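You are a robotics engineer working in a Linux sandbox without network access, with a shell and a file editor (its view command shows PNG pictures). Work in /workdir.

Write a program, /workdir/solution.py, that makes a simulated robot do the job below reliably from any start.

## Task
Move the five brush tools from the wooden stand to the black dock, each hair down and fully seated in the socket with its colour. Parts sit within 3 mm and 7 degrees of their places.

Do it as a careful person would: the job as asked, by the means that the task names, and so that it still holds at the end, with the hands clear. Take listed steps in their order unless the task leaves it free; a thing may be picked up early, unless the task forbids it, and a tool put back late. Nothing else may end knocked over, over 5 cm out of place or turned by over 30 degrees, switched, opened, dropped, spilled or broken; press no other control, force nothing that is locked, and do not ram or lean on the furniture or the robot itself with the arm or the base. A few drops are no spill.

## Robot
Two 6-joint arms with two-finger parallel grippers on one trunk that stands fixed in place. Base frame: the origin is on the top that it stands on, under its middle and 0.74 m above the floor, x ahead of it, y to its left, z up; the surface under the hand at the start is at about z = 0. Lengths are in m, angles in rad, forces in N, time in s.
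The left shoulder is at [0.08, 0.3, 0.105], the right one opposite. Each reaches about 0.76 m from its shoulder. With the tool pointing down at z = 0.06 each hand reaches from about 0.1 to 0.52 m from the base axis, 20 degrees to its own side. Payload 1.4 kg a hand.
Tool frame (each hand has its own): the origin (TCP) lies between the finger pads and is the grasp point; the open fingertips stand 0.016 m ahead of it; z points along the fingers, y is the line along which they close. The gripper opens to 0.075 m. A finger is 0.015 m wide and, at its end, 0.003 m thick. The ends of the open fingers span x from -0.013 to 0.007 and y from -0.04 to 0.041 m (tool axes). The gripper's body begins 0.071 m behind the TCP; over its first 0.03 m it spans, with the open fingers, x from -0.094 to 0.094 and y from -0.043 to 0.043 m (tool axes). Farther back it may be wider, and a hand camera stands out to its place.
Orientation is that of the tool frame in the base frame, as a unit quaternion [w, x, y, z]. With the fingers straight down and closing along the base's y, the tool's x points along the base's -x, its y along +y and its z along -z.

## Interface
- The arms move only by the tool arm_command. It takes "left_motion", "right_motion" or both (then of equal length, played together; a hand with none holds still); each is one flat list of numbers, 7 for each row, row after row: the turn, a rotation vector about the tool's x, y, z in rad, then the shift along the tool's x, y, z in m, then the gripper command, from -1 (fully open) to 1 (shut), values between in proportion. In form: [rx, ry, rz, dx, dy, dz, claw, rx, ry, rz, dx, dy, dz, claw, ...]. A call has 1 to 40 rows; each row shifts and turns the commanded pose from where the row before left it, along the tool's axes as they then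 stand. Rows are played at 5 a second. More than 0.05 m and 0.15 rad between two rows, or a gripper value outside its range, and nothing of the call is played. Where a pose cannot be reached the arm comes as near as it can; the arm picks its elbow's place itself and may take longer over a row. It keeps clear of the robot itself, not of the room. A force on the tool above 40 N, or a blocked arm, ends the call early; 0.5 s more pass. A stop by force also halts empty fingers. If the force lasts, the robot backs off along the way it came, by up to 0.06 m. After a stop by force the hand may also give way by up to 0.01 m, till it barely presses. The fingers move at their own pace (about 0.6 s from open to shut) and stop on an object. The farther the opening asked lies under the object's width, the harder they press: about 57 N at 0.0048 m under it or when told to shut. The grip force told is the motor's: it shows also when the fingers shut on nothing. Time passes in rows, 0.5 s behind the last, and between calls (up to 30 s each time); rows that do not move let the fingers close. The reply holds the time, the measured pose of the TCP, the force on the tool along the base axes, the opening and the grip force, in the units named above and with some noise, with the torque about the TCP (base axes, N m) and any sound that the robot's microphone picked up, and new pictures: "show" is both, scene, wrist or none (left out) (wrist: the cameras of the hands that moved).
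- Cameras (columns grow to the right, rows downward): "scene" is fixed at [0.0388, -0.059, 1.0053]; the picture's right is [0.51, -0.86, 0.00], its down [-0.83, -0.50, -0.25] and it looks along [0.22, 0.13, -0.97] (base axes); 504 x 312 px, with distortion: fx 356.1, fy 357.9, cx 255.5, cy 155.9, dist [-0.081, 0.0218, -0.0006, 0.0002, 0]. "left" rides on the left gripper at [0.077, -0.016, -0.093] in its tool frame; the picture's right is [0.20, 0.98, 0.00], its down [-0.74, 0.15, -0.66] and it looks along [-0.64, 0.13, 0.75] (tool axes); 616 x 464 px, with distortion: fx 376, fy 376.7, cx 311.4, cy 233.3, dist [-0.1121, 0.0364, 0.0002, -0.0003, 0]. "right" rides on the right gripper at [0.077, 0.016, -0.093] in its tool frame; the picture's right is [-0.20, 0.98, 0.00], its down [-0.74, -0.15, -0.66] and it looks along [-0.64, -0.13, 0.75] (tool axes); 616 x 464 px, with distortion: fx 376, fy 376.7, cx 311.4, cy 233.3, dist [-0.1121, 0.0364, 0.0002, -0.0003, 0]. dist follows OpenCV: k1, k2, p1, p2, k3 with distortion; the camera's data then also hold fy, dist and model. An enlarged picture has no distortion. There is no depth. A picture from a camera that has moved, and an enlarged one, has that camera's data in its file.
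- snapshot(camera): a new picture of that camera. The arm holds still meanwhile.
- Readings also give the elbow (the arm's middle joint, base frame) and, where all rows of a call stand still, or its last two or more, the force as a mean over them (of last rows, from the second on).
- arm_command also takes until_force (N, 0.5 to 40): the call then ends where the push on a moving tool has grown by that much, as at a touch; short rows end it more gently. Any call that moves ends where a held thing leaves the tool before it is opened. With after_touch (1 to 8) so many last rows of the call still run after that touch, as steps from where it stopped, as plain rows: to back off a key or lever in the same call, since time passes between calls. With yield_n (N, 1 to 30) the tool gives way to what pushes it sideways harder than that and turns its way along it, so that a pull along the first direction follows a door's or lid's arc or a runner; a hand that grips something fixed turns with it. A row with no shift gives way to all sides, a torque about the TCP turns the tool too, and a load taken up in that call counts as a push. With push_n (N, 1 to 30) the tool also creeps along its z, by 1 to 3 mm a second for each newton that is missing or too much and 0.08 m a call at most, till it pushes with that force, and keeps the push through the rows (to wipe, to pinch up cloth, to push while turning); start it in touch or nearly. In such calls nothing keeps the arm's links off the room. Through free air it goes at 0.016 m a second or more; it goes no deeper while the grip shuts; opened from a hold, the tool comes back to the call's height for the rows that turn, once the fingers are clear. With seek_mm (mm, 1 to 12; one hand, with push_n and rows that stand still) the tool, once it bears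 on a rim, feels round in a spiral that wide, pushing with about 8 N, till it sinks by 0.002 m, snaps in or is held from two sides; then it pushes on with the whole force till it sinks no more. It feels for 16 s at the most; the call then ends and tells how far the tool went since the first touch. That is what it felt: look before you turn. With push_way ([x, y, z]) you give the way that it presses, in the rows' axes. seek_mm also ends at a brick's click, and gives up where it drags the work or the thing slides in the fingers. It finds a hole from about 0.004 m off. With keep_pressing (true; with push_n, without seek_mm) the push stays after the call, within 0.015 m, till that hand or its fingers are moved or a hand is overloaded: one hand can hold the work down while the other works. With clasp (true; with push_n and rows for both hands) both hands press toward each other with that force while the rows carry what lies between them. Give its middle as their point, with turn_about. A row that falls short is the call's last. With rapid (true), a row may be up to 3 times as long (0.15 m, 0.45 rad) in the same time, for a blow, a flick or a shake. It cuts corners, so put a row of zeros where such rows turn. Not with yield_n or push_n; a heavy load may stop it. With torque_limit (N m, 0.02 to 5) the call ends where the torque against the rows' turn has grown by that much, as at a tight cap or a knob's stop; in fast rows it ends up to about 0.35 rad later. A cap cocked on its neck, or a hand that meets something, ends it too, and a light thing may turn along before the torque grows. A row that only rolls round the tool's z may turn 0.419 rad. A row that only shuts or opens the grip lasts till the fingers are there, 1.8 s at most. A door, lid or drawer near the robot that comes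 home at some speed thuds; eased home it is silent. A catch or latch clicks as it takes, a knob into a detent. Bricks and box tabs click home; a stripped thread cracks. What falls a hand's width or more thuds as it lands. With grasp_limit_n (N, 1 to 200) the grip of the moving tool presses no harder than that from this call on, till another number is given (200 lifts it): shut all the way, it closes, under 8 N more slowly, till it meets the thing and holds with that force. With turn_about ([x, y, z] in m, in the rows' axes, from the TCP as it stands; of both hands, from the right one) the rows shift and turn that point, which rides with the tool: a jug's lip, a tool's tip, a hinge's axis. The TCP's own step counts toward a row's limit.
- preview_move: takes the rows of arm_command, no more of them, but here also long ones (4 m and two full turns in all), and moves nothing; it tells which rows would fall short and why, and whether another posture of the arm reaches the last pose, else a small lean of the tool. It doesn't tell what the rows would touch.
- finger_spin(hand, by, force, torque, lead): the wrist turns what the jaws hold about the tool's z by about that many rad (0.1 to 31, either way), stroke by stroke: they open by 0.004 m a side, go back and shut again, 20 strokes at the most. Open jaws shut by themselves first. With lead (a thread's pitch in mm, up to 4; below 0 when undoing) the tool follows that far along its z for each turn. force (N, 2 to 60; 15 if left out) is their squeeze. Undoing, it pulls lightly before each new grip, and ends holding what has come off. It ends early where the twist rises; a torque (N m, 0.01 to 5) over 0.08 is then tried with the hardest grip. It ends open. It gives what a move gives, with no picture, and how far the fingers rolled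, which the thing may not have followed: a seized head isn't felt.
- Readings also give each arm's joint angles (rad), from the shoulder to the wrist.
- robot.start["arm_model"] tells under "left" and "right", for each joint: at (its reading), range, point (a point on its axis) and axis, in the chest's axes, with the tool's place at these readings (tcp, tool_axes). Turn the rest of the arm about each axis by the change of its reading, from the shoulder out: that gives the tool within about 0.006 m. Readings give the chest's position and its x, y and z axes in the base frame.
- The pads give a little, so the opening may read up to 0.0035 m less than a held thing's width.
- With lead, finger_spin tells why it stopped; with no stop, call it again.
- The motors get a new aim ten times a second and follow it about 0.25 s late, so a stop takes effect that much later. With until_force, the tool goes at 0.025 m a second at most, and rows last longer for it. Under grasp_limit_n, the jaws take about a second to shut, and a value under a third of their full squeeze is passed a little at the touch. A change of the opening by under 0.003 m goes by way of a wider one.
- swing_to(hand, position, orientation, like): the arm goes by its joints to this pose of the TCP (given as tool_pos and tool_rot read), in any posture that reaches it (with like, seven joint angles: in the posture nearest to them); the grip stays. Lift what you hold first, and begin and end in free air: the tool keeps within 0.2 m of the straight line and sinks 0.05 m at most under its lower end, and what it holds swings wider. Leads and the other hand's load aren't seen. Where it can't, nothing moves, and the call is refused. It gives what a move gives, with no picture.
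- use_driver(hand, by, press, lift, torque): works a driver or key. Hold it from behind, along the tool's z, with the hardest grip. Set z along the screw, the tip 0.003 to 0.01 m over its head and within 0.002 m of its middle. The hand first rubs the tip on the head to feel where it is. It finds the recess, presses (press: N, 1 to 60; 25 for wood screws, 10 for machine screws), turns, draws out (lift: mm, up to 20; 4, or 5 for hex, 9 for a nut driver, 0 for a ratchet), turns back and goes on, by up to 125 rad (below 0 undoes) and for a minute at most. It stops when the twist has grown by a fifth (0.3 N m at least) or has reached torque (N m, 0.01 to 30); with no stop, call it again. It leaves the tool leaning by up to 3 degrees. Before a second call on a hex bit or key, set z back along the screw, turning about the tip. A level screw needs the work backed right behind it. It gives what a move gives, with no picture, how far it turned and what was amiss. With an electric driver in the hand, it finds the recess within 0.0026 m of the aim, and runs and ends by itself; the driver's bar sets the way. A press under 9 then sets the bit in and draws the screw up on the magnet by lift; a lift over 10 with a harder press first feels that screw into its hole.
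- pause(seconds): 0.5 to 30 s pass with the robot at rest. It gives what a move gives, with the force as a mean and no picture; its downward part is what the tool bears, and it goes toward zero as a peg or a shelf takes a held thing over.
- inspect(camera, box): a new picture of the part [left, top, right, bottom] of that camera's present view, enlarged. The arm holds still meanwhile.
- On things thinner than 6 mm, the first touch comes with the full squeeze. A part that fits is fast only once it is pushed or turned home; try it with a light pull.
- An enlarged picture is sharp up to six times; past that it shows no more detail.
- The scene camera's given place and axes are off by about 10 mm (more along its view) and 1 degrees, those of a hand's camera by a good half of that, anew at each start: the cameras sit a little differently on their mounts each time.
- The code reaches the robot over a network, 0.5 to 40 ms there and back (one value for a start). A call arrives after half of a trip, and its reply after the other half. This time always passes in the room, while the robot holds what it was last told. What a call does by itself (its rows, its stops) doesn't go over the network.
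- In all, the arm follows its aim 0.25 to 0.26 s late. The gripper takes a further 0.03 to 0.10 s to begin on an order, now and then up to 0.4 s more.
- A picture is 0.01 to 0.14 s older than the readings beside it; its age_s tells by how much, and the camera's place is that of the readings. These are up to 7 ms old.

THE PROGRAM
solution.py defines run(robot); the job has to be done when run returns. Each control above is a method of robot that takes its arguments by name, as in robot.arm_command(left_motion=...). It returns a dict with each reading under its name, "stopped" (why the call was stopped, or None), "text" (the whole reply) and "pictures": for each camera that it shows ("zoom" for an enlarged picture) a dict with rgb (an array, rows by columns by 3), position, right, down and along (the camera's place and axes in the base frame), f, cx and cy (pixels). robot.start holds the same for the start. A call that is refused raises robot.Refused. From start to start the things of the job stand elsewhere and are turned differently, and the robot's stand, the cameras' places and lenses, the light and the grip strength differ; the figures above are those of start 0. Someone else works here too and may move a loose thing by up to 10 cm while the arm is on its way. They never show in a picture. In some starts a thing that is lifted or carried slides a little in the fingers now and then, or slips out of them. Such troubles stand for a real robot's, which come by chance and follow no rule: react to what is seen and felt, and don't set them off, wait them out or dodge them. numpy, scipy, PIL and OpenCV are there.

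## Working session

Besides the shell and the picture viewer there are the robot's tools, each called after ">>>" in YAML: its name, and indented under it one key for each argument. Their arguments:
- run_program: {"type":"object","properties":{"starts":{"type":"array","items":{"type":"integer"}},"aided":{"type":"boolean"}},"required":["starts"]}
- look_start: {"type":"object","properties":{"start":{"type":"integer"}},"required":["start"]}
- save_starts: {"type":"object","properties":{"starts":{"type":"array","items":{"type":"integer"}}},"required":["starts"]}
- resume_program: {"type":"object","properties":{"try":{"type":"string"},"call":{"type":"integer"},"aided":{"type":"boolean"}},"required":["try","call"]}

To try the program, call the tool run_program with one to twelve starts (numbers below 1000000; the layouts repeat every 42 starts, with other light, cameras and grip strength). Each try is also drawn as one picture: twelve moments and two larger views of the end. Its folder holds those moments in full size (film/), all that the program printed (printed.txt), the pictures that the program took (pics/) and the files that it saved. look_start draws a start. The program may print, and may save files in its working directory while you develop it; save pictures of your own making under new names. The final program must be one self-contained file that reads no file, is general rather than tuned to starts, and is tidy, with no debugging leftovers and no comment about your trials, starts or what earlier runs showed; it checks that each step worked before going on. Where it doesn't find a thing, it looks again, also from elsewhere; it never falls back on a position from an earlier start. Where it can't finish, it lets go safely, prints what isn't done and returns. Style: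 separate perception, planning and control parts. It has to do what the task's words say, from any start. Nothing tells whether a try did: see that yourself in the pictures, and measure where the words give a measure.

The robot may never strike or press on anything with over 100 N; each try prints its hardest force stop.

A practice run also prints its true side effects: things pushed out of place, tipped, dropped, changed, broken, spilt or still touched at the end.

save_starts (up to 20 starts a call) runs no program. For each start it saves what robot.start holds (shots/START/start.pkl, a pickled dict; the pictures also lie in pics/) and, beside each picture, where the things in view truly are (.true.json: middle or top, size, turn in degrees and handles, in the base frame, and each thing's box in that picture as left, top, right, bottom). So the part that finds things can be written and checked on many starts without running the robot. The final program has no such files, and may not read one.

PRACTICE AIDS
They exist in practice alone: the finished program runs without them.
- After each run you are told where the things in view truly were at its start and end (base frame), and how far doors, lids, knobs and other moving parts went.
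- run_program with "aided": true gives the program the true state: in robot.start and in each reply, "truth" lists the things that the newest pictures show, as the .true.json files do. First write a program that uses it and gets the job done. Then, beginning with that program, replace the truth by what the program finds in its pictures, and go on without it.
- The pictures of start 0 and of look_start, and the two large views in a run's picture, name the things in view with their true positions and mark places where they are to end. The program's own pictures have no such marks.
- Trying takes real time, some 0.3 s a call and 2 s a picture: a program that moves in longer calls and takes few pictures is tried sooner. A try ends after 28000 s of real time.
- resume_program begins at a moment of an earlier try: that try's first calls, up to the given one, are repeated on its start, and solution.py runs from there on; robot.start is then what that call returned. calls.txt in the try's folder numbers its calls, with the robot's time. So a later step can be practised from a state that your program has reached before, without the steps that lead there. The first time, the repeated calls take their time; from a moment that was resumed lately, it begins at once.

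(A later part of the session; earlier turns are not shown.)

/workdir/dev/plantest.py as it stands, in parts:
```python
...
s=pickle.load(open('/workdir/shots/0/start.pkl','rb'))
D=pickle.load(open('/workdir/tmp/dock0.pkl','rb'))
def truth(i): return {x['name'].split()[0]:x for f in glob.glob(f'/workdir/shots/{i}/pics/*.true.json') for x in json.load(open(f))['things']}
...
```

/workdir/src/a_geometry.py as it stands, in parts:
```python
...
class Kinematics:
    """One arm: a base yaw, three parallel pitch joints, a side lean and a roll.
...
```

```bash
cd /workdir; cat src/e_world.py src/f_planning.py src/g_paths.py
```

```text
# ---------------------------------------------------------------- perception: what is known of the world

Seat = namedtuple("Seat", "fixture index yaw")


class World:
    """Where the stand, the dock and the brushes are.

    A Kalman filter over all sightings estimates the two fixtures' places (x, y, yaw) together with
    the errors of the arms' joint readings.
    """

    PARTS = {"left": slice(0, 6), "right": slice(6, 12), "stand": slice(12, 15), "dock": slice(15, 18)}
    JOINT_SPREAD = [0.015, 0.015, 0.015, 0.05, 0.035, 0.035]
    PLACE_SPREAD = [0.03, 0.03, 0.1]
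    SIGHTING_SPREAD = [0.006] * 3 + [0.0012] * 3

    def __init__(self, kinematics):
        self.kinematics = kinematics
        self.state = np.zeros(18)
        self.covariance = np.diag(np.square(self.JOINT_SPREAD * 2 + self.PLACE_SPREAD * 2))
        self.labels = ["paint"] * len(COLOURS)
        self.seats = {}
        self.stand_read = False

    def pose(self, fixture, state=None):
        x, y, yaw = (self.state if state is None else state)[self.PARTS[fixture]]
        return upright((x, y, TOP), yaw)

    def seat_pose(self, seat):
        return self.pose(seat.fixture) @ upright(OPENINGS[seat.fixture][seat.index], seat.yaw)

    def goal(self, colour):
        return Seat("dock", self.labels.index(colour), 0.0)

    def is_home(self, colour):
        return colour in self.seats and self.seats[colour][:2] == self.goal(colour)[:2]

    def shape(self, fixture, without=None):
        """The fixture with the brushes in it, in its own frame."""
        shape = stand_shape() if fixture == "stand" else dock_shape(self.labels)
        for colour, seat in self.seats.items():
            if seat.fixture == fixture and colour != without:
                shape += block_shape(colour).placed(upright(OPENINGS[fixture][seat.index], seat.yaw))
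        for opening in OPENINGS[fixture] if fixture == "stand" and not self.stand_read else ():
            shape += unknown_block_shape().placed(frame(place=opening))
        return shape

    def boxes(self, fixture, without=None):
        return [box.placed(self.pose(fixture)) for box in self.shape(fixture, without).boxes]

    def put(self, fixture, pose):
        """Forgets where the fixture was and takes it to be near this pose."""
        part = self.PARTS[fixture]
        self.state[part] = pose[0, 3], pose[1, 3], yaw_of(pose)
        self.covariance[part, :] = self.covariance[:, part] = 0
        self.covariance[part, part] = np.diag(np.square(self.PLACE_SPREAD))

    def take_in(self, side, joints, fixture, seen):
        """Learns from the fixture's pose as seen in tool axes. Returns the tool's pose that this tells."""
        def mismatch(state):
            tool = self.kinematics[side].pose_at(joints + state[self.PARTS[side]])
            return offset(self.pose(fixture, state) @ inverse(seen), tool)

        loose = self.PARTS["stand"]
        self.covariance[loose, loose] += np.diag(np.square([0.0005, 0.0005, 0.003]))
        if fixture == "stand" and np.linalg.norm(mismatch(self.state)[3:]) > 0.006:
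            self.put("stand", self.kinematics[side].pose_at(joints + self.state[self.PARTS[side]]) @ seen)
        error = mismatch(self.state)
        slopes = np.array([(mismatch(self.state + 1e-5 * unit) - error) / 1e-5 for unit in np.eye(18)]).T
        noise = np.diag(np.square(self.SIGHTING_SPREAD))
        gain = self.covariance @ slopes.T @ np.linalg.inv(slopes @ self.covariance @ slopes.T + noise)
        self.state -= gain @ error
        self.covariance -= gain @ slopes @ self.covariance
        for arm, kinematics in self.kinematics.items():
            kinematics.errors = self.state[self.PARTS[arm]].copy()
        return self.pose(fixture) @ inverse(seen)
# ---------------------------------------------------------------- planning: which hand moves which brush

GRIP_HEIGHT = 0.022
GRIP_ROOM = 0.006
TILTS = np.radians(np.arange(10, 61, 5))
HOVER = BRUSH_DROP + 0.012
ENTRY = TENON[2] + 0.005

Move = namedtuple("Move", "colour side quarter tilt source target")


def grip_pose(quarter, tilt):
    """The tool in a brush's frame. Even quarters close across the block's short side."""
    return hand_pose((0, 0, GRIP_HEIGHT), quarter * math.pi / 2, tilt)


def grip_width(quarter):
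    return BLOCK[1 - quarter % 2]


def over_seat(kinematics, seat_pose, grip, height, margin=0.02, most_lean=0.2):
    """The tool's pose for a brush at some height over a seat, or None if that is out of reach.

    Once its tenon is out, the brush may lean about the place where its shaft passes the opening.
    """
    pivot = seat_pose[:3, 3] + (0, 0, max(height - BRUSH_DROP, -0.004))
    most = most_lean * np.clip((height - ENTRY) / 0.03, 0, 1)
    return kinematics.within_reach(raised(seat_pose, height) @ grip, pivot, margin, most)


class Planner:
    """Finds the cheapest moves that bring all seated brushes home.

    A brush that no single grip can bring to its socket is set down on the way, in a free hole or
    socket, and gripped anew there by either hand.
    """

    def __init__(self, world, mounts, barred):
        self.world, self.barred = world, barred
        self.colours = list(world.seats)
        self.grips = list(itertools.product(mounts, range(4), TILTS))
        self.hands = {(side, quarter): hand_spheres(mounts[side], grip_width(quarter) + 2 * GRIP_ROOM)
                      for side in mounts for quarter in range(4)}
        self.goals = [world.goal(colour) for colour in self.colours]
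        self.seats = list(world.seats.values()) + [Seat("dock", index, 0.0) for index in range(5)]
        self.seats += [Seat("stand", index, yaw) for index in range(5) for yaw in np.radians(np.arange(0, 180, 15))]
        self.taken = list(world.seats.values()) + self.goals
        self.blocks = [Box(None, (*BLOCK[:2], KNOB_TOP), (0, 0, KNOB_TOP / 2), pose=world.seat_pose(seat))
                       for seat in self.taken]
        self.fixed = [box.placed(world.pose(name))
                      for name, shape in (("stand", stand_shape()), ("dock", dock_shape(COLOURS))) for box in shape.boxes]
        table = np.array([[self.stance(seat, *grip) for grip in self.grips] for seat in self.seats])
        self.costs, self.hindered = table[..., 0], table[..., 1].astype(int)
        self.known = {}

    def stance(self, seat, side, quarter, tilt):
        """What a grip at a seat costs, and as bits which of the taken seats would be in its way."""
        kinematics, pose, grip = self.world.kinematics[side], self.world.seat_pose(seat), grip_pose(quarter, tilt)
        margin = min(kinematics.margin(raised(pose, height) @ grip) for height in (ENTRY, 0))
        if margin < 0.05 or over_seat(kinematics, pose, grip, HOVER, 0.04, 0.09) is None:
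            return np.inf, 0
        middles, radii = self.hands[side, quarter]
        middles = moved(pose @ grip, middles)
        if any((box.distance(middles) < radii).any() for box in self.fixed):
            return np.inf, 0
        hindered = sum(1 << bit for bit, (other, box) in enumerate(zip(self.taken, self.blocks))
                       if other[:2] == seat[:2] or (box.distance(middles) < radii).any())
        cost = 0.7 * max(0.0, tilt - 0.4) ** 2 + 0.1 * abs(tilt - 0.35) + 2.0 * max(0.0, 0.16 - margin)
        return cost + 0.5 * self.barred.count((seat[:2], side, quarter % 2)), hindered

    def route(self, brush, done):
        """Cost and first move of one brush's way home, when the brushes in done are home already."""
        count = len(self.colours)
        present = sum(1 << (other + count * (other in done)) for other in range(count) if other != brush)
        costs = np.where(self.hindered & present, np.inf, self.costs).reshape(len(self.seats), -1, 2, 2, len(TILTS))
        halves, costs = costs.argmin(axis=2), costs.min(axis=2)
        both = (costs[:, None] + costs[None]).reshape(len(self.seats), len(self.seats), -1)
        steps = 1 + both.min(axis=2)
        goal = count + self.goals[brush].index
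        rest = np.where(np.arange(len(self.seats)) == goal, 0.0, np.inf)
        for _ in range(2):
            rest[count:] = np.minimum(rest, (steps + rest).min(axis=1))[count:]
        target = (steps[brush] + rest).argmin()
        arm, across, tilt = np.unravel_index(both[brush, target].argmin(), costs.shape[1:])
        quarter, last = (2 * halves[seat, arm, across, tilt] + across for seat in (brush, target))
        seat = self.seats[target]
        move = Move(self.colours[brush], self.grips[arm * 4 * len(TILTS)][0], quarter, TILTS[tilt], self.seats[brush],
                    seat._replace(yaw=wrapped(seat.yaw + (last - quarter) * math.pi / 2)))
        return steps[brush, target] + rest[target], move

    def best(self, done):
        """Cost and first move of the best order for the rest. Leaving a brush out costs much."""
        if done not in self.known:
            options = [(20.0 * (len(self.colours) - len(done)), None)]
            for brush in set(range(len(self.colours))) - done:
                cost, move = self.route(brush, done)
                if cost < np.inf:
                    options.append((cost + self.best(done | {brush})[0], move))
            self.known[done] = min(options, key=lambda option: option[0])
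        return self.known[done]

    def next_move(self):
        return self.best(frozenset(index for index, colour in enumerate(self.colours) if self.world.is_home(colour)))[1]
# ---------------------------------------------------------------- planning: ways through the air

CLEAR_HEIGHT = TOP + KNOB_TOP + 0.022
FINGERTIPS = np.array([0, 0, 0.016])


def straight(start, end, step=0.02, turn=0.08):
    """Poses along the straight way from start to end, without start."""
    distance, angle = gap(start, end)
    count = max(1, math.ceil(distance / step), math.ceil(angle / turn))
    change = offset(start, end)
    return [nudged(start, change * (index + 1) / count) for index in range(count)]


def by_joints(kinematics, start, end):
    """Poses from start to end with all joints turning evenly, close enough together to be rows."""
    one, other = kinematics.solve(start), kinematics.solve(end)
    for count in itertools.count(1):
        poses = [start, *(kinematics.pose_at(one + (other - one) * index / count) for index in range(1, count)), end]
        if all(np.less(gap(*pair), (0.04, 0.13)).all() for pair in zip(poses, poses[1:])):
            return poses[1:]


def air_way(kinematics, start, end, tip):
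    """Tool poses that take the tip (a point in tool axes) up, straight across above all things, and down."""
    ends = [moved(pose, tip) for pose in (start, end)]
    joints = [kinematics.solve(pose) for pose in (start, end)]
    count = max(1, math.ceil(np.linalg.norm(ends[1] - ends[0]) / 0.036), math.ceil(gap(start, end)[1] / 0.12))
    way = []
    for share in np.linspace(0, 1, count + 1):
        point = ends[0] + share * (ends[1] - ends[0])
        between = kinematics.pose_at(joints[0] + share * (joints[1] - joints[0]))
        rot = rotation([0, 0, kinematics.bearing(point) - kinematics.bearing(moved(between, tip))]) @ between[:3, :3]
        for _ in range(3):
            point[2] = max(point[2], CLEAR_HEIGHT)
            pose = kinematics.within_reach(frame(rot, point - rot @ tip), point, 0.03, 1.0)
            if pose is None:
                pose = between
                break
            sag = CLEAR_HEIGHT + 0.015 - moved(pose, LEFT_MOUNT[:3, 3] * (1, 0, 1))[2]
            if sag < 0.002:
                break
            point[2] += sag
        way.append(pose)
    return way + [end]


def park_poses(kinematics):
    """Poses beside the arm's own base, clear of the work and out of the scene camera's way."""
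    side = np.sign(kinematics.base[1])
    for bearing in (0.75, 1.3, 0.2):
        place = kinematics.base + 0.19 * np.array([math.cos(bearing), side * math.sin(bearing), 0])
        yield hand_pose((place[0], place[1], 0.24), side * bearing, 0.45)


def viewpoints(kinematics, target):
    """Tool poses from which the hand's camera looks down on the target, the better ones first."""
    radial = kinematics.bearing(target)
    for swing, height in ((0, 0.21), (0.45, 0.19), (-0.45, 0.19), (0, 0.25), (0.9, 0.2), (-0.9, 0.2)):
        for tilt in np.arange(0.2, 0.8, 0.05):
            heading = radial + swing
            pose = hand_pose((0, 0, height), heading, tilt)
            eye = moved(pose, LEFT_MOUNT[:3, 3] * (1, 0, 1))
            ahead = (eye[2] - TOP - BLOCK[2] / 2) * math.tan(tilt + 0.5)
            pose[:2, 3] = target[:2] - eye[:2] - ahead * np.array([math.cos(heading), math.sin(heading)])
            if kinematics.margin(pose) > 0.1:
                yield pose
                break
```

```bash
cd /workdir; cat src/h_arm.py src/i_job.py; cat dev/dbg.py dev/P.py
```

```text
# ---------------------------------------------------------------- control: one arm

class Setback(Exception):
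    """A step did not work out, so the world has to be looked at and planned for anew."""


class Arm:
    """Moves one arm. Its methods take and give true poses, as far as the cameras have told them."""

    def __init__(self, robot, side):
        self.robot, self.side, self.reply = robot, side, robot.start
        self.kinematics = Kinematics(robot.start["arm_model"][side], np.array(robot.start["chest position"]))
        self.mount, self.mount_share = MOUNTS[side], 0.0
        self.command, self.claw = self.read_pose, -1.0
        self.correction = np.eye(4)
        self.colour = self.load = None
        self.parked = False

    def reading(self, name):
        return self.reply[f"{self.side}_{name}"]

    @property
    def read_pose(self):
        w, x, y, z = self.reading("tool_rot")
        return frame(Rotation.from_quat([x, y, z, w]).as_matrix(), self.reading("tool_pos"))

    @property
    def joints(self):
        return self.kinematics.solve(self.read_pose)

    @property
    def pose(self):
        return self.correction @ self.kinematics.pose_at(self.joints + self.kinematics.errors)

    @property
    def opening(self):
        return self.reading("opening")

    def aim(self, pose):
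        """The command that brings the tool to a true pose."""
        pose = None if pose is None else inverse(self.correction) @ pose
        if pose is None or self.kinematics.margin(pose) < -0.01:
            raise Setback("a pose is out of reach")
        return self.kinematics.reading_for(pose)

    def play(self, commands, **options):
        """Plays the commands as rows. Returns why the arm stopped early, or None."""
        self.parked = False
        for first in range(0, len(commands), 40):
            rows = []
            for command in commands[first:first + 40]:
                rows += [*map(float, offset(self.command, command)), self.claw]
                self.command = command
            self.reply = self.robot.arm_command(**{f"{self.side}_motion": rows}, **options)
            if self.reply["stopped"]:
                self.command = self.read_pose
                return self.reply["stopped"]
        return None

    def follow(self, poses, **options):
        commands = [self.command]
        for pose in poses:
            commands += by_joints(self.kinematics, commands[-1], self.aim(pose))
        return self.play(commands[1:], **options)

    def move_to(self, pose, step=0.02, **options):
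        return self.follow(straight(self.pose, pose, step), **options)

    def travel(self, pose):
        """Goes to the pose over the tops of all things."""
        tip = FINGERTIPS if self.load is None else moved(self.load, (0, 0, -BRUSH_DROP))
        start, self.correction = self.pose, np.eye(4)
        self.aim(pose)
        stopped = self.follow(air_way(self.kinematics, start, pose, tip))
        if stopped:
            raise Setback(stopped)

    def settle(self, pose, point=(0, 0, 0), tolerance=0.0007):
        """Works off what friction leaves between the tool and the pose, judged at a point in tool axes."""
        for _ in range(5):
            miss = (moved(self.pose, point) - moved(pose, point)) * (1, 1, 0.5)
            if np.linalg.norm(miss) < tolerance and gap(self.pose, pose)[1] < 0.015:
                return
            command = nudged(self.command, 0.7 * offset(self.read_pose, self.aim(pose)))
            if self.play(straight(self.command, command)):
                return

    def set_opening(self, opening):
        self.claw = float(np.clip(1 - 2 * opening / FULL_OPENING, -1, 1))

    def work_fingers(self, opening):
        self.set_opening(opening)
        self.play([self.command] * 3)

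    def picture(self):
        data = self.robot.snapshot(camera=self.side)["pictures"][self.side]
        if self.opening > FULL_OPENING - 0.002 and self.mount_share < 0.93:
            fit = locate_mount(data, MOUNTS[self.side], self.opening)
            if fit.share > self.mount_share:
                self.mount, self.mount_share = fit.pose, fit.share
        return hand_picture(data, self.pose, self.mount, self.opening)
# ---------------------------------------------------------------- control: the job

MOST_STEPS = 40
TOUCH = 15.0


class Job:
    def __init__(self, robot):
        self.robot = robot
        self.arms = {side: Arm(robot, side) for side in MOUNTS}
        self.world = World({side: arm.kinematics for side, arm in self.arms.items()})
        self.barred = []
        self.unsure = ["dock", "stand"]

    # ------------------------------------------------------------ looking

    def park(self, arm, choice=0):
        arm.travel(list(park_poses(arm.kinematics))[choice])
        arm.parked = choice == 0

    def take(self, side):
        """The arm of that side, with the other one out of its way."""
        for arm in self.arms.values():
            if arm.side != side and not arm.parked:
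                self.park(arm)
        return self.arms[side]

    def take_in(self, arm, picture, fixture, fit):
        """Updates the world and the arm's pose by a sighting, and moves the picture's camera to match."""
        tool = self.world.take_in(arm.side, arm.joints, fixture, inverse(arm.pose) @ fit.pose)
        arm.correction = tool @ inverse(arm.pose) @ arm.correction
        picture.pose = tool @ arm.mount

    def sight(self, arm, fixture):
        """Looks at a fixture whose place is about known, and at the brush in the hand."""
        picture = arm.picture()
        others = self.world.boxes("dock" if fixture == "stand" else "stand")
        if arm.load is not None:
            fit = locate_held(picture, arm.colour, arm.pose, arm.pose @ arm.load)
            if is_sure(fit, 0.4):
                arm.load = inverse(arm.pose) @ fit.pose
            others += brush_shape(arm.colour).placed(arm.pose @ arm.load).boxes
        shape, guess = self.world.shape(fixture), self.world.pose(fixture)
        fit = locate_fixture(picture, shape, guess, others)
        if not is_sure(fit, 0.65):
            guess = search_near(picture, shape, guess, others, 0.03, 0.1)
            fit = max(fit, locate_fixture(picture, shape, guess, others), key=lambda fit: fit.share)
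        if not is_sure(fit):
            self.unsure.append(fixture)
            raise Setback(f"the {fixture} is not where it was")
        self.take_in(arm, picture, fixture, fit)
        return picture

    def search_scene(self, fixture):
        picture = Picture(self.robot.snapshot(camera="scene")["pictures"]["scene"])
        yaws = np.arange(-180, 0, 2) if "paint" in self.world.labels else np.arange(-180, 180, 3)
        return search_table(picture, self.world.shape(fixture), np.radians(yaws))

    def survey(self, fixture):
        """Finds a fixture and the brushes in it: roughly by the scene camera, exactly by a hand's."""
        for choice in range(3):
            for arm in self.arms.values():
                if choice or not arm.parked:
                    self.park(arm, choice)
            _, guess = self.search_scene(fixture)
            arm = self.take("left" if guess[1, 3] > 0 else "right")
            for pose in itertools.islice(viewpoints(arm.kinematics, guess[:3, 3]), 3):
                arm.travel(pose)
                if self.read_fixture(arm, fixture, guess):
                    return
        raise Setback(f"the {fixture} is not to be found")

    def read_fixture(self, arm, fixture, guess):
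        picture, world = arm.picture(), self.world
        others = world.boxes("dock") if fixture == "stand" else []
        pose = search_near(picture, world.shape(fixture), guess, others, 0.05, 0.2)
        if fixture == "dock":
            fit = locate_fixture(picture, world.shape("dock"), pose, others)
            labels = read_labels(picture, fit.pose)
            if labels is None or not is_sure(fit):
                return False
            world.labels = labels
        else:
            wanted = [colour for colour in COLOURS if colour not in world.seats or world.seats[colour].fixture == "stand"]
            fit, blocks = read_stand(picture, pose, wanted, others)
            if len(blocks) < len(wanted) or not is_sure(fit):
                return False
            world.seats.update({colour: Seat("stand", *place) for colour, place in blocks.items()})
            world.stand_read = True
        world.put(fixture, fit.pose)
        self.take_in(arm, picture, fixture, fit)
        return True

    # ------------------------------------------------------------ handling

    def pick(self, arm, move):
        world, grip, seat = self.world, grip_pose(move.quarter, move.tilt), move.source
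        arm.set_opening(grip_width(move.quarter) + 2 * GRIP_ROOM)
        arm.travel(over_seat(arm.kinematics, world.seat_pose(seat), grip, 0.06))
        for height in (0.025, 0.0):
            picture = self.sight(arm, seat.fixture)
            block = locate_block(picture, move.colour, world.seat_pose(seat), world.boxes(seat.fixture, move.colour))
            if not is_sure(block, 0.4):
                self.unsure.append(seat.fixture)
                raise Setback(f"the {move.colour} brush is not where it was")
            seat = world.seats[move.colour] = seat._replace(yaw=yaw_of(inverse(world.pose(seat.fixture)) @ block.pose))
            pose = over_seat(arm.kinematics, block.pose, grip, height, 0.0)
            if gap(arm.pose, pose)[0] > 0.004:
                arm.move_to(pose, until_force=TOUCH)
            arm.settle(pose, tolerance=0.001 + height / 20)
        arm.work_fingers(0)
        if abs(arm.opening - grip_width(move.quarter) + 0.001) > 0.003:
            raise Setback(f"the {move.colour} brush is not in the fingers")
        arm.colour, arm.load = move.colour, inverse(arm.pose) @ block.pose
        del world.seats[move.colour]
        self.lift(arm, block.pose, HOVER)

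    def over(self, arm, seat_pose, height):
        return over_seat(arm.kinematics, seat_pose, inverse(arm.load), height)

    def lift(self, arm, seat_pose, height):
        heights = [step for step in (0.004, 0.01, ENTRY, 0.03, 0.045, 0.06) if step < height] + [height]
        stopped = arm.follow([self.over(arm, seat_pose, step) for step in heights])
        if stopped:
            raise Setback(stopped)

    def place(self, arm, seat):
        world = self.world
        arm.travel(self.over(arm, world.seat_pose(seat), HOVER + 0.004))
        for _ in range(2):
            self.sight(arm, seat.fixture)
            tip = moved(arm.load, (0, 0, -BRUSH_DROP))
            pose = self.over(arm, world.seat_pose(seat), HOVER - 0.004)
            near = np.linalg.norm((moved(arm.pose, tip) - moved(pose, tip))[:2]) < 0.004
            arm.settle(pose, tip, 0.0015)
            if near:
                break
        stopped = arm.follow([self.over(arm, world.seat_pose(seat), height) for height in (0.06, 0.045, 0.03, ENTRY)],
                             until_force=TOUCH)
        if stopped:
            raise Setback(stopped)
        for attempt in range(4):
            self.sight(arm, seat.fixture)
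            pose = world.seat_pose(seat)
            arm.settle(self.over(arm, pose, ENTRY), moved(arm.load, (0, 0, -TENON[2])))
            arm.play(straight(arm.command, raised(arm.command, -ENTRY - 0.002), 0.004), until_force=TOUCH)
            if (arm.pose @ arm.load)[2, 3] - TOP < 0.002:
                break
            arm.move_to(self.over(arm, pose, ENTRY))
        else:
            raise Setback("the brush does not go in")
        colour, grip = arm.colour, inverse(arm.load)
        arm.play([arm.read_pose])
        arm.work_fingers(arm.opening + 2 * GRIP_ROOM)
        arm.colour = arm.load = None
        world.seats[colour] = seat
        arm.follow([over_seat(arm.kinematics, pose, grip, height, 0.0) for height in (0.015, 0.035)])
        picture = self.sight(arm, seat.fixture)
        block = locate_block(picture, colour, world.seat_pose(seat), world.boxes(seat.fixture, colour),
                             (0.05, 0.05, 0.05, 0.0007, 0.0007, 0.006))
        self.checked = offset(world.seat_pose(seat), block.pose)

    def work(self):
        for arm in self.arms.values():
            self.park(arm)
            arm.picture()
        for _ in range(MOST_STEPS):
            while self.unsure:
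                self.survey(self.unsure.pop(0))
            move = Planner(self.world, {side: arm.mount for side, arm in self.arms.items()}, self.barred).next_move()
            if move is None:
                break
            arm = self.take(move.side)
            try:
                self.pick(arm, move)
            except Setback as setback:
                print(setback)
                if arm.load is not None:
                    raise
                continue
            self.place(arm, move.target)
        self.take("left")
        self.park(self.arms["left"])


def run(robot):
    Job(robot).work()
"""Dev wrapper: runs src with logging to dbg.txt, overlays and a record of all replies."""
import P,traceback,functools,os
from P import *
LOG=[];REC=[];CUR={'n':0,'t':0,'pic':None}
def log(*a): LOG.append('[%d %.0f] '%(CUR['n'],CUR['t'])+' '.join(map(str,a)))
class Proxy:
    def __init__(s,r): s.r=r;s.start=r.start;s.Refused=r.Refused;REC.append(('start',{},r.start))
    def __getattr__(s,n):
        def f(**k):
            rep=getattr(s.r,n)(**k);CUR['n']+=1;CUR['t']=rep.get('t',CUR['t']);REC.append((n,k,rep))
            if rep.get('stopped'): log('STOPPED',rep['stopped'])
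            snd=[l for l in rep.get('text','').split('\n') if 'sound' in l.lower() or 'hear' in l.lower()]
            if snd: log('SOUND',snd)
            return rep
        return f
def wrap(owner,name,after=None,before=None):
    if not hasattr(owner,name): return
    f=getattr(owner,name)
    def g(*a,**k):
        if before: before(*a,**k)
        try: r=f(*a,**k)
        except P.Setback as e:
            if not hasattr(e,'logged'): e.logged=1;log('SETBACK in',name,':',e)
            raise
        if after: after(r,*a,**k)
        return r
    setattr(owner,name,g)
def overlay(p,shape,others):
    if not SAVE: return
    p._im=draw(p,[shape],others,1.0,im=getattr(p,'_im',None));cv2.imwrite('o%03d.jpg'%CUR['n'],p._im)
SAVE=True
def a_fix(r,p,shape,guess,others): log('  fixture %.2f %d'%(r.share,r.count),fmt(offset(guess,r.pose)));overlay(p,shape.placed(r.pose),others)
HELD=[]
def a_held(r,p,c,tool,guess):
    tr=[(x['centre'],x['tilt']) for x in REC[-1][2].get('truth',[]) if x['name'].startswith(c)]
    log('  held %.2f %d'%(r.share,r.count),fmt(offset(guess,r.pose)),'lean %.1f'%np.degrees(lean_of(r.pose)),tr)
    if SAVE: p._im=draw(p.unhidden(),[brush_shape(c).placed(r.pose)],[],1.0,im=getattr(p,'_im',None))
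    HELD.append((CUR['n'],c,inverse(tool)@p.pose,tool,inverse(tool)@guess,CUR.get('G')))
wrap(P.Job,'lift',before=lambda job,arm,*a:CUR.update(G=arm.load))
def a_block(r,p,c,guess,others,*a):
    if not CUR.get('quiet'): log('  block',c,'%.2f %d'%(r.share,r.count),fmt(offset(guess,r.pose)))
def b_rb(*a): CUR['quiet']=1
def a_rb(r,*a): CUR['quiet']=0;log('  blocks',{c:(int(i),round(np.degrees(f)%180)) for c,(i,f) in r.items()})
def a_play(r,arm,cmds,**k): log('    play',arm.side[0],len(cmds),'z %.4f'%arm.pose[2,3],'lag',fmt(np.r_[offset(arm.command,arm.read_pose)[:3],arm.read_pose[:3,3]-arm.command[:3,3]]),arm.reading('wrist_force'),arm.opening,k or '')
def a_settle(r,arm,pose,point=(0,0,0),*a,**k): log('  settled',np.round((moved(arm.pose,point)-moved(pose,point))*1e3,1),'%.1f'%np.degrees(gap(arm.pose,pose)[1]))
wrap(P,'locate_fixture',a_fix);wrap(P,'locate_held',a_held);wrap(P,'locate_block',a_block);wrap(P,'read_blocks',a_rb,b_rb)
wrap(P,'locate_mount',lambda r,d,m,o:log('  mount %.2f'%r.share,fmt(offset(m,r.pose))))
wrap(P,'search_table',lambda r,*a:log('  scene %.2f'%r[0],np.round(r[1][:2,3],3).tolist(),'%.0f'%np.degrees(yaw_of(r[1]))))
wrap(P,'read_labels',lambda r,*a:log('  labels',r))
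wrap(P.Planner,'next_move',lambda m,*a:log('MOVE',m and (m.colour,m.side,int(m.quarter),round(np.degrees(m.tilt)),m.source.fixture,int(m.source.index),m.target.fixture,int(m.target.index))))
wrap(P.Arm,'play',a_play);wrap(P.Arm,'settle',a_settle);wrap(P.Arm,'travel');wrap(P.Arm,'aim')
for n in dir(P.Job):
    if n[0]!='_' and n not in('take','take_in','over') and callable(getattr(P.Job,n)): wrap(P.Job,n,before=functools.partial(lambda n,*a,**k:log(n.upper(),*[x for x in a if isinstance(x,(str,int))]),n))
def run(robot):
    t0=time.time()
    try: P.run(Proxy(robot))
    except BaseException: log(traceback.format_exc());print(traceback.format_exc()[-110:])
    finally:
        open('dbg.txt','w').write('\n'.join(LOG)+'\n')
        for n,k,r in REC:
            for p in r.get('pictures',{}).values(): p['rgb']=np.asarray(p['rgb'],np.uint8)
        pickle.dump(REC,open('rec.pkl','wb'));pickle.dump(HELD,open('held.pkl','wb'));print('real %.0f s'%(time.time()-t0),'setbacks',sum('SETBACK' in l for l in LOG))
import glob,pickle,json,sys,time
from scipy.optimize import least_squares
for _f in sorted(glob.glob('/workdir/src/*.py')): exec(compile(open(_f).read(),_f,'exec'))
np.set_printoptions(suppress=True,linewidth=200,precision=2)
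def draw(picture,shapes,others=(),scale=2,reach=3,im=None):
    if im is None: im=cv2.resize((picture.rgb[:,:,::-1]**0.8*255).astype(np.uint8),None,fx=scale,fy=scale,interpolation=cv2.INTER_CUBIC)
    for sh in shapes:
        pts,px,n,s=expected_edges(picture,sh,others)
        if not len(pts): continue
        d,f=find_edges(picture,px,n,s,reach)
        for p,dd,ff in zip(px,d,f):
            c=(0,255,0) if ff and abs(dd)<1.5 else (0,165,255) if ff else (255,0,255)
            cv2.circle(im,tuple(np.int32(((p+0.5)*scale-0.5)*16)),20,c,-1,cv2.LINE_AA,4)
    return im
def tool_of(r,a):
    q=r[a+'_tool_rot'];return frame(Rotation.from_quat([*q[1:],q[0]]).as_matrix(),r[a+'_tool_pos'])
def fmt(s): return str(np.round(np.r_[np.degrees(s[:3]),np.array(s[3:])*1e3],1))
def sheet(path,ims,cols):
    ims=list(ims)
    while len(ims)%cols: ims.append(np.zeros_like(ims[0]))
    cv2.imwrite(path,np.vstack([np.hstack(ims[r:r+cols]) for r in range(0,len(ims),cols)]))
```

```bash
cd /workdir; ls runs | tail -20; ls runs/013_start7 | head -60; cat dev/heldset.py; cat dev/t4.py; cat dev/plantest.py
```

```text
002_start1
005_start14
006_start14
007_start14
008_start14
008_start2
008_start44
009_start14
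010_start14
011_start14
012_start14
013_start0
013_start1
013_start2
013_start3
013_start4
013_start5
013_start6
013_start7
calls.txt
dbg.txt
film
film.png
held.pkl
o007.jpg
o011.jpg
o013.jpg
o015.jpg
o018.jpg
o020.jpg
o024.jpg
o027.jpg
o031.jpg
o034.jpg
o038.jpg
o041.jpg
o045.jpg
o048.jpg
o052.jpg
o055.jpg
o059.jpg
o062.jpg
o066.jpg
o069.jpg
o073.jpg
o076.jpg
o080.jpg
o083.jpg
o087.jpg
o090.jpg
o094.jpg
o097.jpg
o101.jpg
o104.jpg
o108.jpg
o111.jpg
o115.jpg
o118.jpg
o122.jpg
o125.jpg
o129.jpg
o132.jpg
o136.jpg
o139.jpg
o143.jpg
o146.jpg
o150.jpg
o153.jpg
o157.jpg
o160.jpg
o164.jpg
o167.jpg
o171.jpg
o174.jpg
o178.jpg
o181.jpg
o185.jpg
o188.jpg
o192.jpg
from P import *
def load(pattern='013_start*'):
    out=[]
    for d in sorted(glob.glob('/workdir/runs/'+pattern)):
        try: H=pickle.load(open(d+'/held.pkl','rb'));R=pickle.load(open(d+'/rec.pkl','rb'))
        except FileNotFoundError: continue
        for n,c,mount,tool,guess,G in H:
            r=R[n][2];(side,data),=r['pictures'].items();t=[x for x in r.get('truth',[]) if x['name'].startswith(c)]
            out.append(dict(run=d.split('/')[-1],n=n,c=c,mount=mount,tool=tool,G=G,data=data,tilt=t[0]['tilt'] if t else None,lean=np.degrees(lean_of(tool@G))))
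    return out
if __name__=='__main__':
    S=load();pickle.dump(S,open('/workdir/tmp/held.pkl','wb'));print(len(S),[(s['run'],s['n'],s['tilt'],round(s['lean'],1)) for s in S if s['tilt'] is not None and abs(s['tilt']-s['lean'])>2])
    ims=[]
    for s in S[::4][:20]:
        p=Picture(s['data'],s['mount']);G=s['G'];e=moved(inverse(G),p.eye);ax=int(abs(e[1])>abs(e[0]));f=np.eye(3)[ax]*np.sign(e[ax]);l=np.cross([0,0,1],f)
        c=p.project(moved(G,[0,0,0]));im=np.uint8(p.rgb[:,:,::-1]**0.7*255);im=cv2.resize(im,None,fx=1.25,fy=1.25,interpolation=cv2.INTER_CUBIC)
        for pt,sd in[((0,0,-.063),.006),((0,0,-.028)+f*.0035,.006),((0,0,-.012)+f*TENON[ax]/2,.012),((0,0,.034)+f*BLOCK[ax]/2,.02),((0,0,.034)+f*.002,.005),((0,0,.041),.005),((0,0,.034)-f*BLOCK[ax]/2,.02)]:
            for sg in(-1,1): a,b=np.int32(p.project(moved(G,[pt+sg*l*sd,pt+sg*l*(sd+.003)]))*1.25);cv2.line(im,tuple(a),tuple(b),(255,0,255),1)
        x=int(c[0]*1.25);ims.append(im[30:430,x-90:x+90])
    sheet('/workdir/tmp/g.png',ims,10)
from P import *
o=[]
for i in range(0,42,2):
    st=pickle.load(open(f'/workdir/shots/{i}/start.pkl','rb'))
    for a in MOUNTS:
        f=locate_mount(st['pictures'][a],MOUNTS[a],.075);e=offset(MOUNTS[a],f.pose);o.append([f.share,*np.degrees(e[:3]),*e[3:]*1e3])
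o=np.array(o);print(o.mean(0),o.std(0),o.min(0),o.max(0))
R=pickle.load(open('/workdir/runs/011_start14/rec.pkl','rb'));m=locate_mount(R[2][2]['pictures']['left'],MOUNTS['left'],.075).pose;G=inverse(grip_pose(0,np.radians(30)))
for n in(22,26):
    p=hand_picture(R[n][2]['pictures']['left'],np.eye(4),m,0.027);f=locate_held(p,'yellow',np.eye(4),G);print(f.share,f.count,fmt(offset(G,f.pose)))
from P import *
s=pickle.load(open('/workdir/shots/0/start.pkl','rb'))
D=pickle.load(open('/workdir/tmp/dock0.pkl','rb'))
def truth(i): return {x['name'].split()[0]:x for f in glob.glob(f'/workdir/shots/{i}/pics/*.true.json') for x in json.load(open(f))['things']}
def world_of(i,shift=(0,0,0)):
    K={a:Kinematics(s['arm_model'][a],np.array(s['chest position'])) for a in('left','right')}
    for k in K.values(): k.errors=np.radians([0,0,-0.5,-3,0,0])
    d=truth(i);w=World(K);w.labels=list(COLOURS);t=d['drying']
    w.put('stand',upright([t['centre'][0]+shift[0],t['centre'][1]+shift[1],0],np.radians(t['yaw'])+shift[2]));w.put('dock',upright([D[i][1],D[i][2],0],-math.pi/2))
    for k,(c,y) in enumerate(zip(['yellow','red','green','white','blue'],[35,80,60,-20,-50])): w.seats[c]=Seat('stand',k,np.radians(y))
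    return w,d
def leaf_dist(d,pts):
    l=d['leaflet'];p=moved(inverse(upright([*l['centre'][:2],0],np.radians(l['yaw']))),pts)
    n=np.array([0.265,0.0965]);n/=np.linalg.norm(n);a=(np.abs(p[:,1])-0.0965)*n[0]+p[:,2]*n[1];b=np.abs(p[:,0])-0.21
    return np.hypot(np.maximum(np.maximum(a,p[:,2]-0.265),0),np.maximum(b,0))
if __name__=='__main__':
  for i in range(int(sys.argv[1]),int(sys.argv[2])):
    w,d=world_of(i);out=[];t0=time.time();near=9
    for _ in range(15):
        m=Planner(w,MOUNTS,[]).next_move()
        if m is None: break
        for se in(m.source,m.target):
            mid,r=hand_spheres(MOUNTS[m.side],0.05);near=min(near,(leaf_dist(d,moved(w.seat_pose(se)@grip_pose(m.quarter,m.tilt),mid))-r).min())
        w.seats[m.colour]=m.target;out.append('%s%s%d%s'%(m.colour[0],m.side[0].upper(),round(np.degrees(m.tilt)),'' if w.is_home(m.colour) else '@turn' if m.target[:2]==m.source[:2] else '>'+m.target.fixture[0]+str(m.target.index)))
    print(i,'OK' if all(map(w.is_home,COLOURS)) else 'FAIL',len(out),' '.join(out),'leaf %.3f'%near,'%.0fs'%(time.time()-t0),flush=True)
```

View /workdir/start0/pics/000_scene.png

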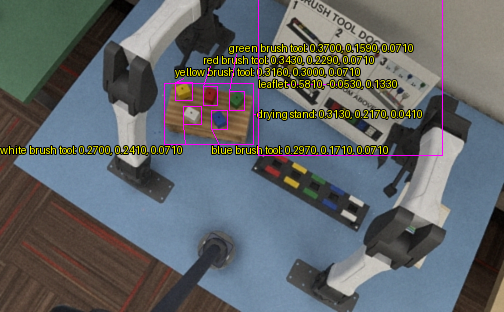

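```bash
cd /workdir/dev; cat > lay.py <<'E'
from plantest import *
for i in range(42):
    d=truth(i);t=d['drying'];l=d['leaflet']
    print(i,'stand %.3f %.3f %4.0f'%(*t['centre'][:2],t['yaw']),'dock %.3f %.3f'%(D[i][1],D[i][2]),'leaf %.2f %.2f %.0f'%(*l['centre'][:2],l['yaw']))
print(w.kinematics['left'].base if 0 else Kinematics(s['arm_model']['left'],np.array(s['chest position'])).base)
E
python3 lay.py; cat ../runs/013_start4/dbg.txt | head -40;  cat ../runs/013_start1/dbg.txt | head -30
```

```text
0 stand 0.313 0.217  -69 dock 0.259 -0.108 leaf 0.58 -0.05 -95
1 stand 0.261 0.024  -80 dock 0.274 -0.276 leaf 0.55 -0.20 -86
2 stand 0.364 0.161 -110 dock 0.322 -0.198 leaf 0.64 -0.07 -85
3 stand 0.387 0.144 -105 dock 0.301 -0.183 leaf 0.62 -0.05 -97
4 stand 0.298 0.280 -123 dock 0.256 -0.093 leaf 0.57 0.08 -95
5 stand 0.230 0.070  -99 dock 0.319 -0.303 leaf 0.53 -0.06 -86
6 stand 0.233 0.124  -53 dock 0.334 -0.195 leaf 0.57 -0.05 -83
7 stand 0.289 0.060  -64 dock 0.319 -0.267 leaf 0.54 -0.25 -99
8 stand 0.201 0.029 -127 dock 0.331 -0.189 leaf 0.54 -0.00 -92
9 stand 0.313 0.081 -110 dock 0.325 -0.285 leaf 0.56 -0.20 -86
10 stand 0.393 0.176  -89 dock 0.334 -0.204 leaf 0.62 -0.11 -89
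11 stand 0.255 0.122  -80 dock 0.271 -0.234 leaf 0.58 -0.23 -89
12 stand 0.373 0.133  -97 dock 0.322 -0.225 leaf 0.63 -0.02 -69
13 stand 0.180 0.042 -100 dock 0.280 -0.222 leaf 0.58 -0.11 -73
14 stand 0.305 0.192 -112 dock 0.310 -0.177 leaf 0.57 -0.06 -80
15 stand 0.209 0.187  -86 dock 0.292 -0.138 leaf 0.60 0.02 -95
16 stand 0.353 0.232  -93 dock 0.274 -0.081 leaf 0.59 0.07 -103
17 stand 0.384 0.150 -115 dock 0.337 -0.189 leaf 0.67 -0.07 -89
18 stand 0.249 0.062 -108 dock 0.325 -0.306 leaf 0.60 -0.26 -88
19 stand 0.193 0.100  -63 dock 0.295 -0.225 leaf 0.52 -0.18 -92
20 stand 0.361 0.141  -72 dock 0.337 -0.228 leaf 0.61 -0.08 -85
21 stand 0.238 0.137 -115 dock 0.313 -0.204 leaf 0.61 -0.17 -73
22 stand 0.317 0.196 -113 dock 0.349 -0.177 leaf 0.56 -0.16 -93
23 stand 0.263 0.065  -60 dock 0.331 -0.291 leaf 0.66 -0.18 -76
24 stand 0.352 0.199  -79 dock 0.322 -0.198 leaf 0.65 -0.04 -87
25 stand 0.354 0.109 -100 dock 0.286 -0.174 leaf 0.61 -0.10 -75
26 stand 0.203 0.075 -101 dock 0.337 -0.201 leaf 0.55 -0.14 -70
27 stand 0.374 0.128  -61 dock 0.310 -0.201 leaf 0.66 -0.08 -85
28 stand 0.343 0.152  -81 dock 0.343 -0.180 leaf 0.65 -0.17 -95
29 stand 0.350 0.163  -98 dock 0.298 -0.180 leaf 0.57 -0.03 -92
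30 stand 0.349 0.188 -114 dock 0.328 -0.189 leaf 0.64 -0.17 -89
31 stand 0.351 0.132  -88 dock 0.262 -0.234 leaf 0.47 -0.22 -92
32 stand 0.204 0.093  -67 dock 0.280 -0.219 leaf 0.46 -0.18 -77
33 stand 0.213 0.025 -129 dock 0.322 -0.246 leaf 0.65 -0.23 -106
34 stand 0.306 0.030  -70 dock 0.337 -0.282 leaf 0.61 -0.27 -86
35 stand 0.352 0.087  -95 dock 0.337 -0.306 leaf 0.59 -0.07 -106
36 stand 0.186 0.015 -114 dock 0.268 -0.219 leaf 0.55 -0.23 -85
37 stand 0.272 0.231 -118 dock 0.289 -0.135 leaf 0.57 -0.11 -100
38 stand 0.375 0.171 -105 dock 0.358 -0.198 leaf 0.63 -0.16 -107
39 stand 0.307 0.054  -54 dock 0.343 -0.294 leaf 0.57 -0.10 -90
40 stand 0.336 0.146  -89 dock 0.325 -0.198 leaf 0.64 -0.21 -99
41 stand 0.212 0.109 -116 dock 0.322 -0.180 leaf 0.57 -0.12 -95
[0.06 0.3  0.06]
[0 0] WORK
[0 0] PARK
[1 3]     play l 12 z 0.2394 lag [-0.1  0.  -0.2  0.1  0.7 -0.6] [0.4, -1.1, -0.7] 0.075 
[2 3]   mount 0.96 [-0.2 -0.2 -0.9  1.3  0.4 13.1]
[2 3] PARK
[3 6]     play r 12 z 0.2404 lag [ 0.3 -0.2  0.1 -0.2 -0.8  0.4] [-0.1, 0.9, -1.0] 0.075 
[4 6]   mount 0.89 [-0.1 -0.   0.8 -4.   6.2 11.6]
[4 6] SURVEY dock
[4 6] SEARCH_SCENE dock
[5 6]   scene 0.31 [0.256, -0.041] -88
[6 11]     play r 23 z 0.2100 lag [-0.   0.4  0.1 -1.2 -1.4  0. ] [-0.7, 0.0, -0.1] 0.075 
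[6 11] READ_FIXTURE dock
[7 11]   mount 0.95 [-0.1  0.   0.8 -4.   6.2 11.6]
[7 11]   fixture 0.69 298 [-1.2 -2.4 -3.4  2.7 -4.1  9.2]
[7 11]   labels ['white', 'red', 'yellow', 'green', 'blue']
[7 11] SURVEY stand
[7 11] PARK 0
[8 17]     play r 23 z 0.2402 lag [ 0.1  0.3 -0.  -0.6 -0.2  0.3] [-0.4, 0.3, 0.2] 0.075 
[8 17] SEARCH_SCENE stand
[9 17]   scene 0.60 [0.262, 0.262] -123
[9 17] PARK 1
[10 19]     play l 7 z 0.2394 lag [-0.1  0.3 -0.1 -0.1 -1.3 -0.6] [-0.6, 0.1, 0.0] 0.075 
[10 19] PARK 1
[11 21]     play r 7 z 0.2405 lag [ 0.   0.3  0.1 -0.1  0.5  0.6] [-0.6, -0.4, -0.4] 0.075 
[11 21] SEARCH_SCENE stand
[12 21]   scene 0.59 [0.262, 0.262] -123
[12 21] PARK
[13 23]     play r 7 z 0.2408 lag [-0.4  0.1 -0.3  0.3  0.1  0.9] [-0.5, 0.8, -1.0] 0.075 
[13 23] PARK 2
[14 26]     play l 12 z 0.2391 lag [ 0.4  0.   0.1 -0.9 -0.6 -0.9] [-0.3, 0.0, -0.5] 0.075 
[14 26] PARK 2
[15 28]     play r 7 z 0.2403 lag [-0.3  0.1 -0.5  0.1  0.4  0.4] [-0.6, -0.3, -0.6] 0.075 
[15 28] SEARCH_SCENE stand
[16 28]   scene 0.58 [0.262, 0.262] -123
[16 28] PARK
[17 30]     play r 7 z 0.2399 lag [ 0.1  0.4 -0.2 -0.5  0.5  0.1] [-0.8, -0.5, -0.8] 0.075 
[17 30] SETBACK in survey : the stand is not to be found
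[17 30] Traceback (most recent call last):
  File "/workdir/dev/dbg.py", line 56, in run
    try: P.run(Proxy(robot))
[0 0] WORK
[0 0] PARK
[1 3]     play l 12 z 0.2409 lag [-0.2  0.1  0.2 -0.2 -0.2  0.9] [-0.4, 0.5, -0.9] 0.0749 
[2 3]   mount 0.98 [  0.3   0.1  -0.2   0.7  -1.  -12.5]
[2 3] PARK
[3 6]     play r 12 z 0.2393 lag [ 0.1  0.  -0.   0.4  0.8 -0.7] [-0.6, 0.1, 0.0] 0.0749 
[4 6]   mount 0.93 [-0.5 -0.2  0.3 -2.4  3.   1.7]
[4 6] SURVEY dock
[4 6] SEARCH_SCENE dock
[5 6]   scene 0.87 [0.271, -0.275] -90
[5 6] PARK 1
[6 8]     play l 7 z 0.2406 lag [ 0.   0.1 -0.  -0.9 -1.4  0.6] [0.5, 1.2, -0.1] 0.0749 
[6 8] PARK 1
[7 10]     play r 7 z 0.2398 lag [ 0.2 -0.1 -0.  -0.6  1.5 -0.2] [-0.2, -0.4, 0.6] 0.0749 
[7 10] SEARCH_SCENE dock
[8 10]   scene 0.87 [0.271, -0.275] -90
[8 10] PARK
[9 12]     play l 7 z 0.2406 lag [ 0.   0.1 -0.  -0.9  1.8  0.6] [-0.6, 0.2, -0.6] 0.0749 
[9 12] PARK 2
[10 14]     play l 7 z 0.2395 lag [-0.  -0.   0.3  0.3  0.2 -0.5] [-0.2, -0.3, -1.0] 0.0749 
[10 14] PARK 2
[11 17]     play r 12 z 0.2398 lag [ 0.2  0.1  0.5 -2.6 -2.6 -0.2] [0.3, 0.2, 0.5] 0.0749 
[11 17] SEARCH_SCENE dock
[12 17]   scene 0.88 [0.271, -0.275] -90
[12 17] PARK
[13 19]     play l 7 z 0.2385 lag [ 0.2  0.1  0.1 -1.3 -0.3 -1.5] [0.6, -0.3, 0.1] 0.0749 
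[13 19] SETBACK in survey : the dock is not to be found
[13 19] Traceback (most recent call last):
  File "/workdir/dev/dbg.py", line 56, in run
    try: P.run(Proxy(robot))
```

```bash
cd /workdir; head -90 runs/013_start7/dbg.txt | cut -c1-170
```

```text
[0 0] WORK
[0 0] PARK
[1 3]     play l 12 z 0.2414 lag [-0.3 -0.3 -0.3  0.2 -0.8  1.4] [1.1, 1.4, 0.4] 0.075 
[2 3]   mount 0.93 [-0.2 -0.1 -0.5 -1.4  2.5  1.4]
[2 3] PARK
[3 6]     play r 12 z 0.2397 lag [ 0.2 -0.  -0.3  0.1 -1.4 -0.3] [0.7, 0.0, 1.5] 0.075 
[4 6]   mount 0.91 [-0.2  0.2  0.2  1.4  5.2  4.4]
[4 6] SURVEY dock
[4 6] SEARCH_SCENE dock
[5 6]   scene 0.82 [0.316, -0.266] -90
[6 9]     play r 10 z 0.2107 lag [-0.   0.1  0.3 -1.  -1.   0.5] [-1.0, -0.3, 0.3] 0.075 
[6 9] READ_FIXTURE dock
[7 9]   mount 0.88 [-0.3  0.2  0.1  1.2  5.1  4.3]
[7 9]   fixture 0.90 443 [ 1.8  1.9  2.1 -1.5  0.3  0.3]
[7 9]   labels ['red', 'yellow', 'green', 'blue', 'white']
[7 9] SURVEY stand
[7 9] PARK 0
[8 12]     play r 10 z 0.2409 lag [ 0.2  0.2 -0.3 -2.1  0.4  0.7] [-0.3, 1.3, -1.1] 0.075 
[8 12] SEARCH_SCENE stand
[9 12]   scene 0.68 [0.286, 0.079] -63
[10 17]     play l 21 z 0.2103 lag [-0.2  0.   0.1  0.3 -1.8  0.3] [-0.6, 1.6, -1.1] 0.075 
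[10 17] READ_FIXTURE stand
[11 17]   blocks {}
[11 17]   fixture 0.37 58 [-0.5 -0.5  0.7 -2.6  3.4  1.7]
[11 17]   blocks {'yellow': (0, 40), 'green': (2, 60)}
[11 17]   fixture 0.54 108 [-0.6  0.6  0.7 -1.5 -1.   2.7]
[11 17]   blocks {'yellow': (0, 39), 'green': (2, 61)}
[11 17]   fixture 0.66 132 [-1.3  1.7  1.  -0.9 -2.1  4. ]
[12 20]     play l 6 z 0.1909 lag [ 0.1 -0.1  0.3 -1.3  0.2  0.9] [-0.9, 1.5, -1.5] 0.075 
[12 20] READ_FIXTURE stand
[13 20]   blocks {'green': (2, 60), 'blue': (4, 140)}
[13 20]   fixture 0.33 86 [-0.   0.1  1.6  2.9 -3.5  2.7]
[13 20]   blocks {'blue': (4, 138)}
[13 20]   fixture 0.44 108 [-0.6  1.1  1.2 -0.5 -0.8  1.6]
[13 20]   blocks {'blue': (4, 137)}
[13 20]   fixture 0.48 120 [-0.7  0.9  0.8 -1.3 -1.2  2. ]
[14 24]     play l 10 z 0.1908 lag [-0.4  0.3 -0.1  0.5  0.4  0.8] [-1.9, 1.7, -0.8] 0.075 
[14 24] READ_FIXTURE stand
[15 24]   blocks {'yellow': (0, 41), 'red': (1, 80), 'green': (2, 61)}
[15 24]   fixture 0.82 203 [-2.9  3.5  0.8 -3.5 -3.2  8. ]
[15 24]   blocks {'yellow': (0, 35), 'red': (1, 80), 'green': (2, 60), 'white': (3, 160), 'blue': (4, 137)}
[15 24]   fixture 0.86 286 [-0.2  0.2  0.  -0.  -0.   0.2]
[15 24]   blocks {'yellow': (0, 35), 'red': (1, 80), 'green': (2, 60), 'white': (3, 160), 'blue': (4, 137)}
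[15 24]   fixture 0.85 284 [-0.  0.  0. -0.  0.  0.]
[15 24] MOVE ('yellow', 'right', 1, 30, 'stand', 0, 'dock', 1)
[15 24] PARK
[16 33]     play l 26 z 0.2390 lag [-0.3  0.3  0.  -1.3  0.9 -0.8] [-0.5, -0.1, -1.5] 0.075 
[16 33] PICK
[17 38]     play r 26 z 0.1675 lag [ 0.  -0.1  0.  -1.8 -0.4  3.7] [-0.8, -2.1, -1.4] 0.048 
[17 38] SIGHT stand
[18 38]   fixture 0.10 17 [-0.2 -0.7 -0.2 -2.3  2.2 -3. ]
[18 38]   fixture 0.60 67 [ 0.8 -0.5  1.9  0.8 -2.  -1.6]
[18 38]   block yellow 0.62 24 [ 0.   0.   0.6 -0.  -0.   0. ]
[19 42]     play r 4 z 0.1299 lag [-0.5  0.2 -0.1 -0.4 -0.6  1.1] [-0.3, 1.6, 0.6] 0.048 {'until_force': 15.0}
[19 42]   settled [-0.5 -0.6  0.9] 0.6
[19 42] SIGHT stand
[20 42]   fixture 0.42 106 [ 0.8  0.5  1.1 -2.9 -5.2  0.4]
[20 42]   fixture 0.34 93 [-1.   0.8  1.6 -0.5 -0.9  0.2]
[20 42] SETBACK in sight : the stand is not where it was
[20 42] SURVEY stand
[20 42] PARK 0
[21 49]     play r 27 z 0.2406 lag [ 0.1 -0.1 -0.3  1.5 -0.2  0.5] [0.3, 0.6, -0.7] 0.048 
[21 49] SEARCH_SCENE stand
[22 49]   scene 0.61 [0.292, 0.076] -66
[23 54]     play l 20 z 0.2104 lag [-0.1  0.1  0.  -0.7  1.6  0.5] [-0.7, 1.0, -0.4] 0.075 
[23 54] READ_FIXTURE stand
[24 54]   blocks {'yellow': (0, 36), 'red': (1, 78), 'green': (2, 59), 'white': (3, 158), 'blue': (4, 122)}
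[24 54]   fixture 0.91 264 [ 0.2  0.1 -1.9  2.8  2.3 -1.4]
[24 54]   blocks {'yellow': (0, 37), 'red': (1, 80), 'green': (2, 59), 'white': (3, 159), 'blue': (4, 122)}
[24 54]   fixture 0.91 266 [ 0.  -0.  -0.1  0.   0.  -0.1]
[24 54]   blocks {'yellow': (0, 37), 'red': (1, 80), 'green': (2, 59), 'white': (3, 159), 'blue': (4, 123)}
[24 54]   fixture 0.90 264 [ 0.  0.  0. -0. -0.  0.]
[24 54] MOVE ('yellow', 'right', 1, 30, 'stand', 0, 'dock', 1)
[24 54] PARK
[25 61]     play l 20 z 0.2400 lag [0.  0.1 0.  2.5 1.7 0.1] [-0.5, -0.2, -1.8] 0.075 
[25 61] PICK
[26 66]     play r 26 z 0.1633 lag [ 0.1 -0.   0.   0.8  0.7 -0.6] [-1.7, -2.2, -1.5] 0.048 
[26 66] SIGHT stand
[27 66]   fixture 0.03 6 [-0.1  0.1 -0.1 -0.1  0.2  0.3]
[27 66]   fixture 0.36 46 [ 0.2 -1.4  0.2 -0.5 -5.4  2.6]
[27 66] SETBACK in sight : the stand is not where it was
[27 66] SURVEY stand
[27 66] PARK 0
[28 73]     play r 26 z 0.2419 lag [ 0.1  0.  -0.1  2.8  0.1  1.7] [-0.8, 0.6, -1.2] 0.048 
[28 73] SEARCH_SCENE stand
[29 73]   scene 0.67 [0.292, 0.076] -66
[30 78]     play l 20 z 0.2092 lag [ 0.   0.2  0.1  1.1  1.  -0.7] [-0.2, 1.0, -1.0] 0.075 
[30 78] READ_FIXTURE stand
[31 78]   blocks {'yellow': (0, 36), 'red': (1, 79), 'green': (2, 59), 'white': (3, 158), 'blue': (4, 122)}
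[31 78]   fixture 0.89 261 [ 0.  -0.  -2.4  2.9  2.4 -0.8]
```

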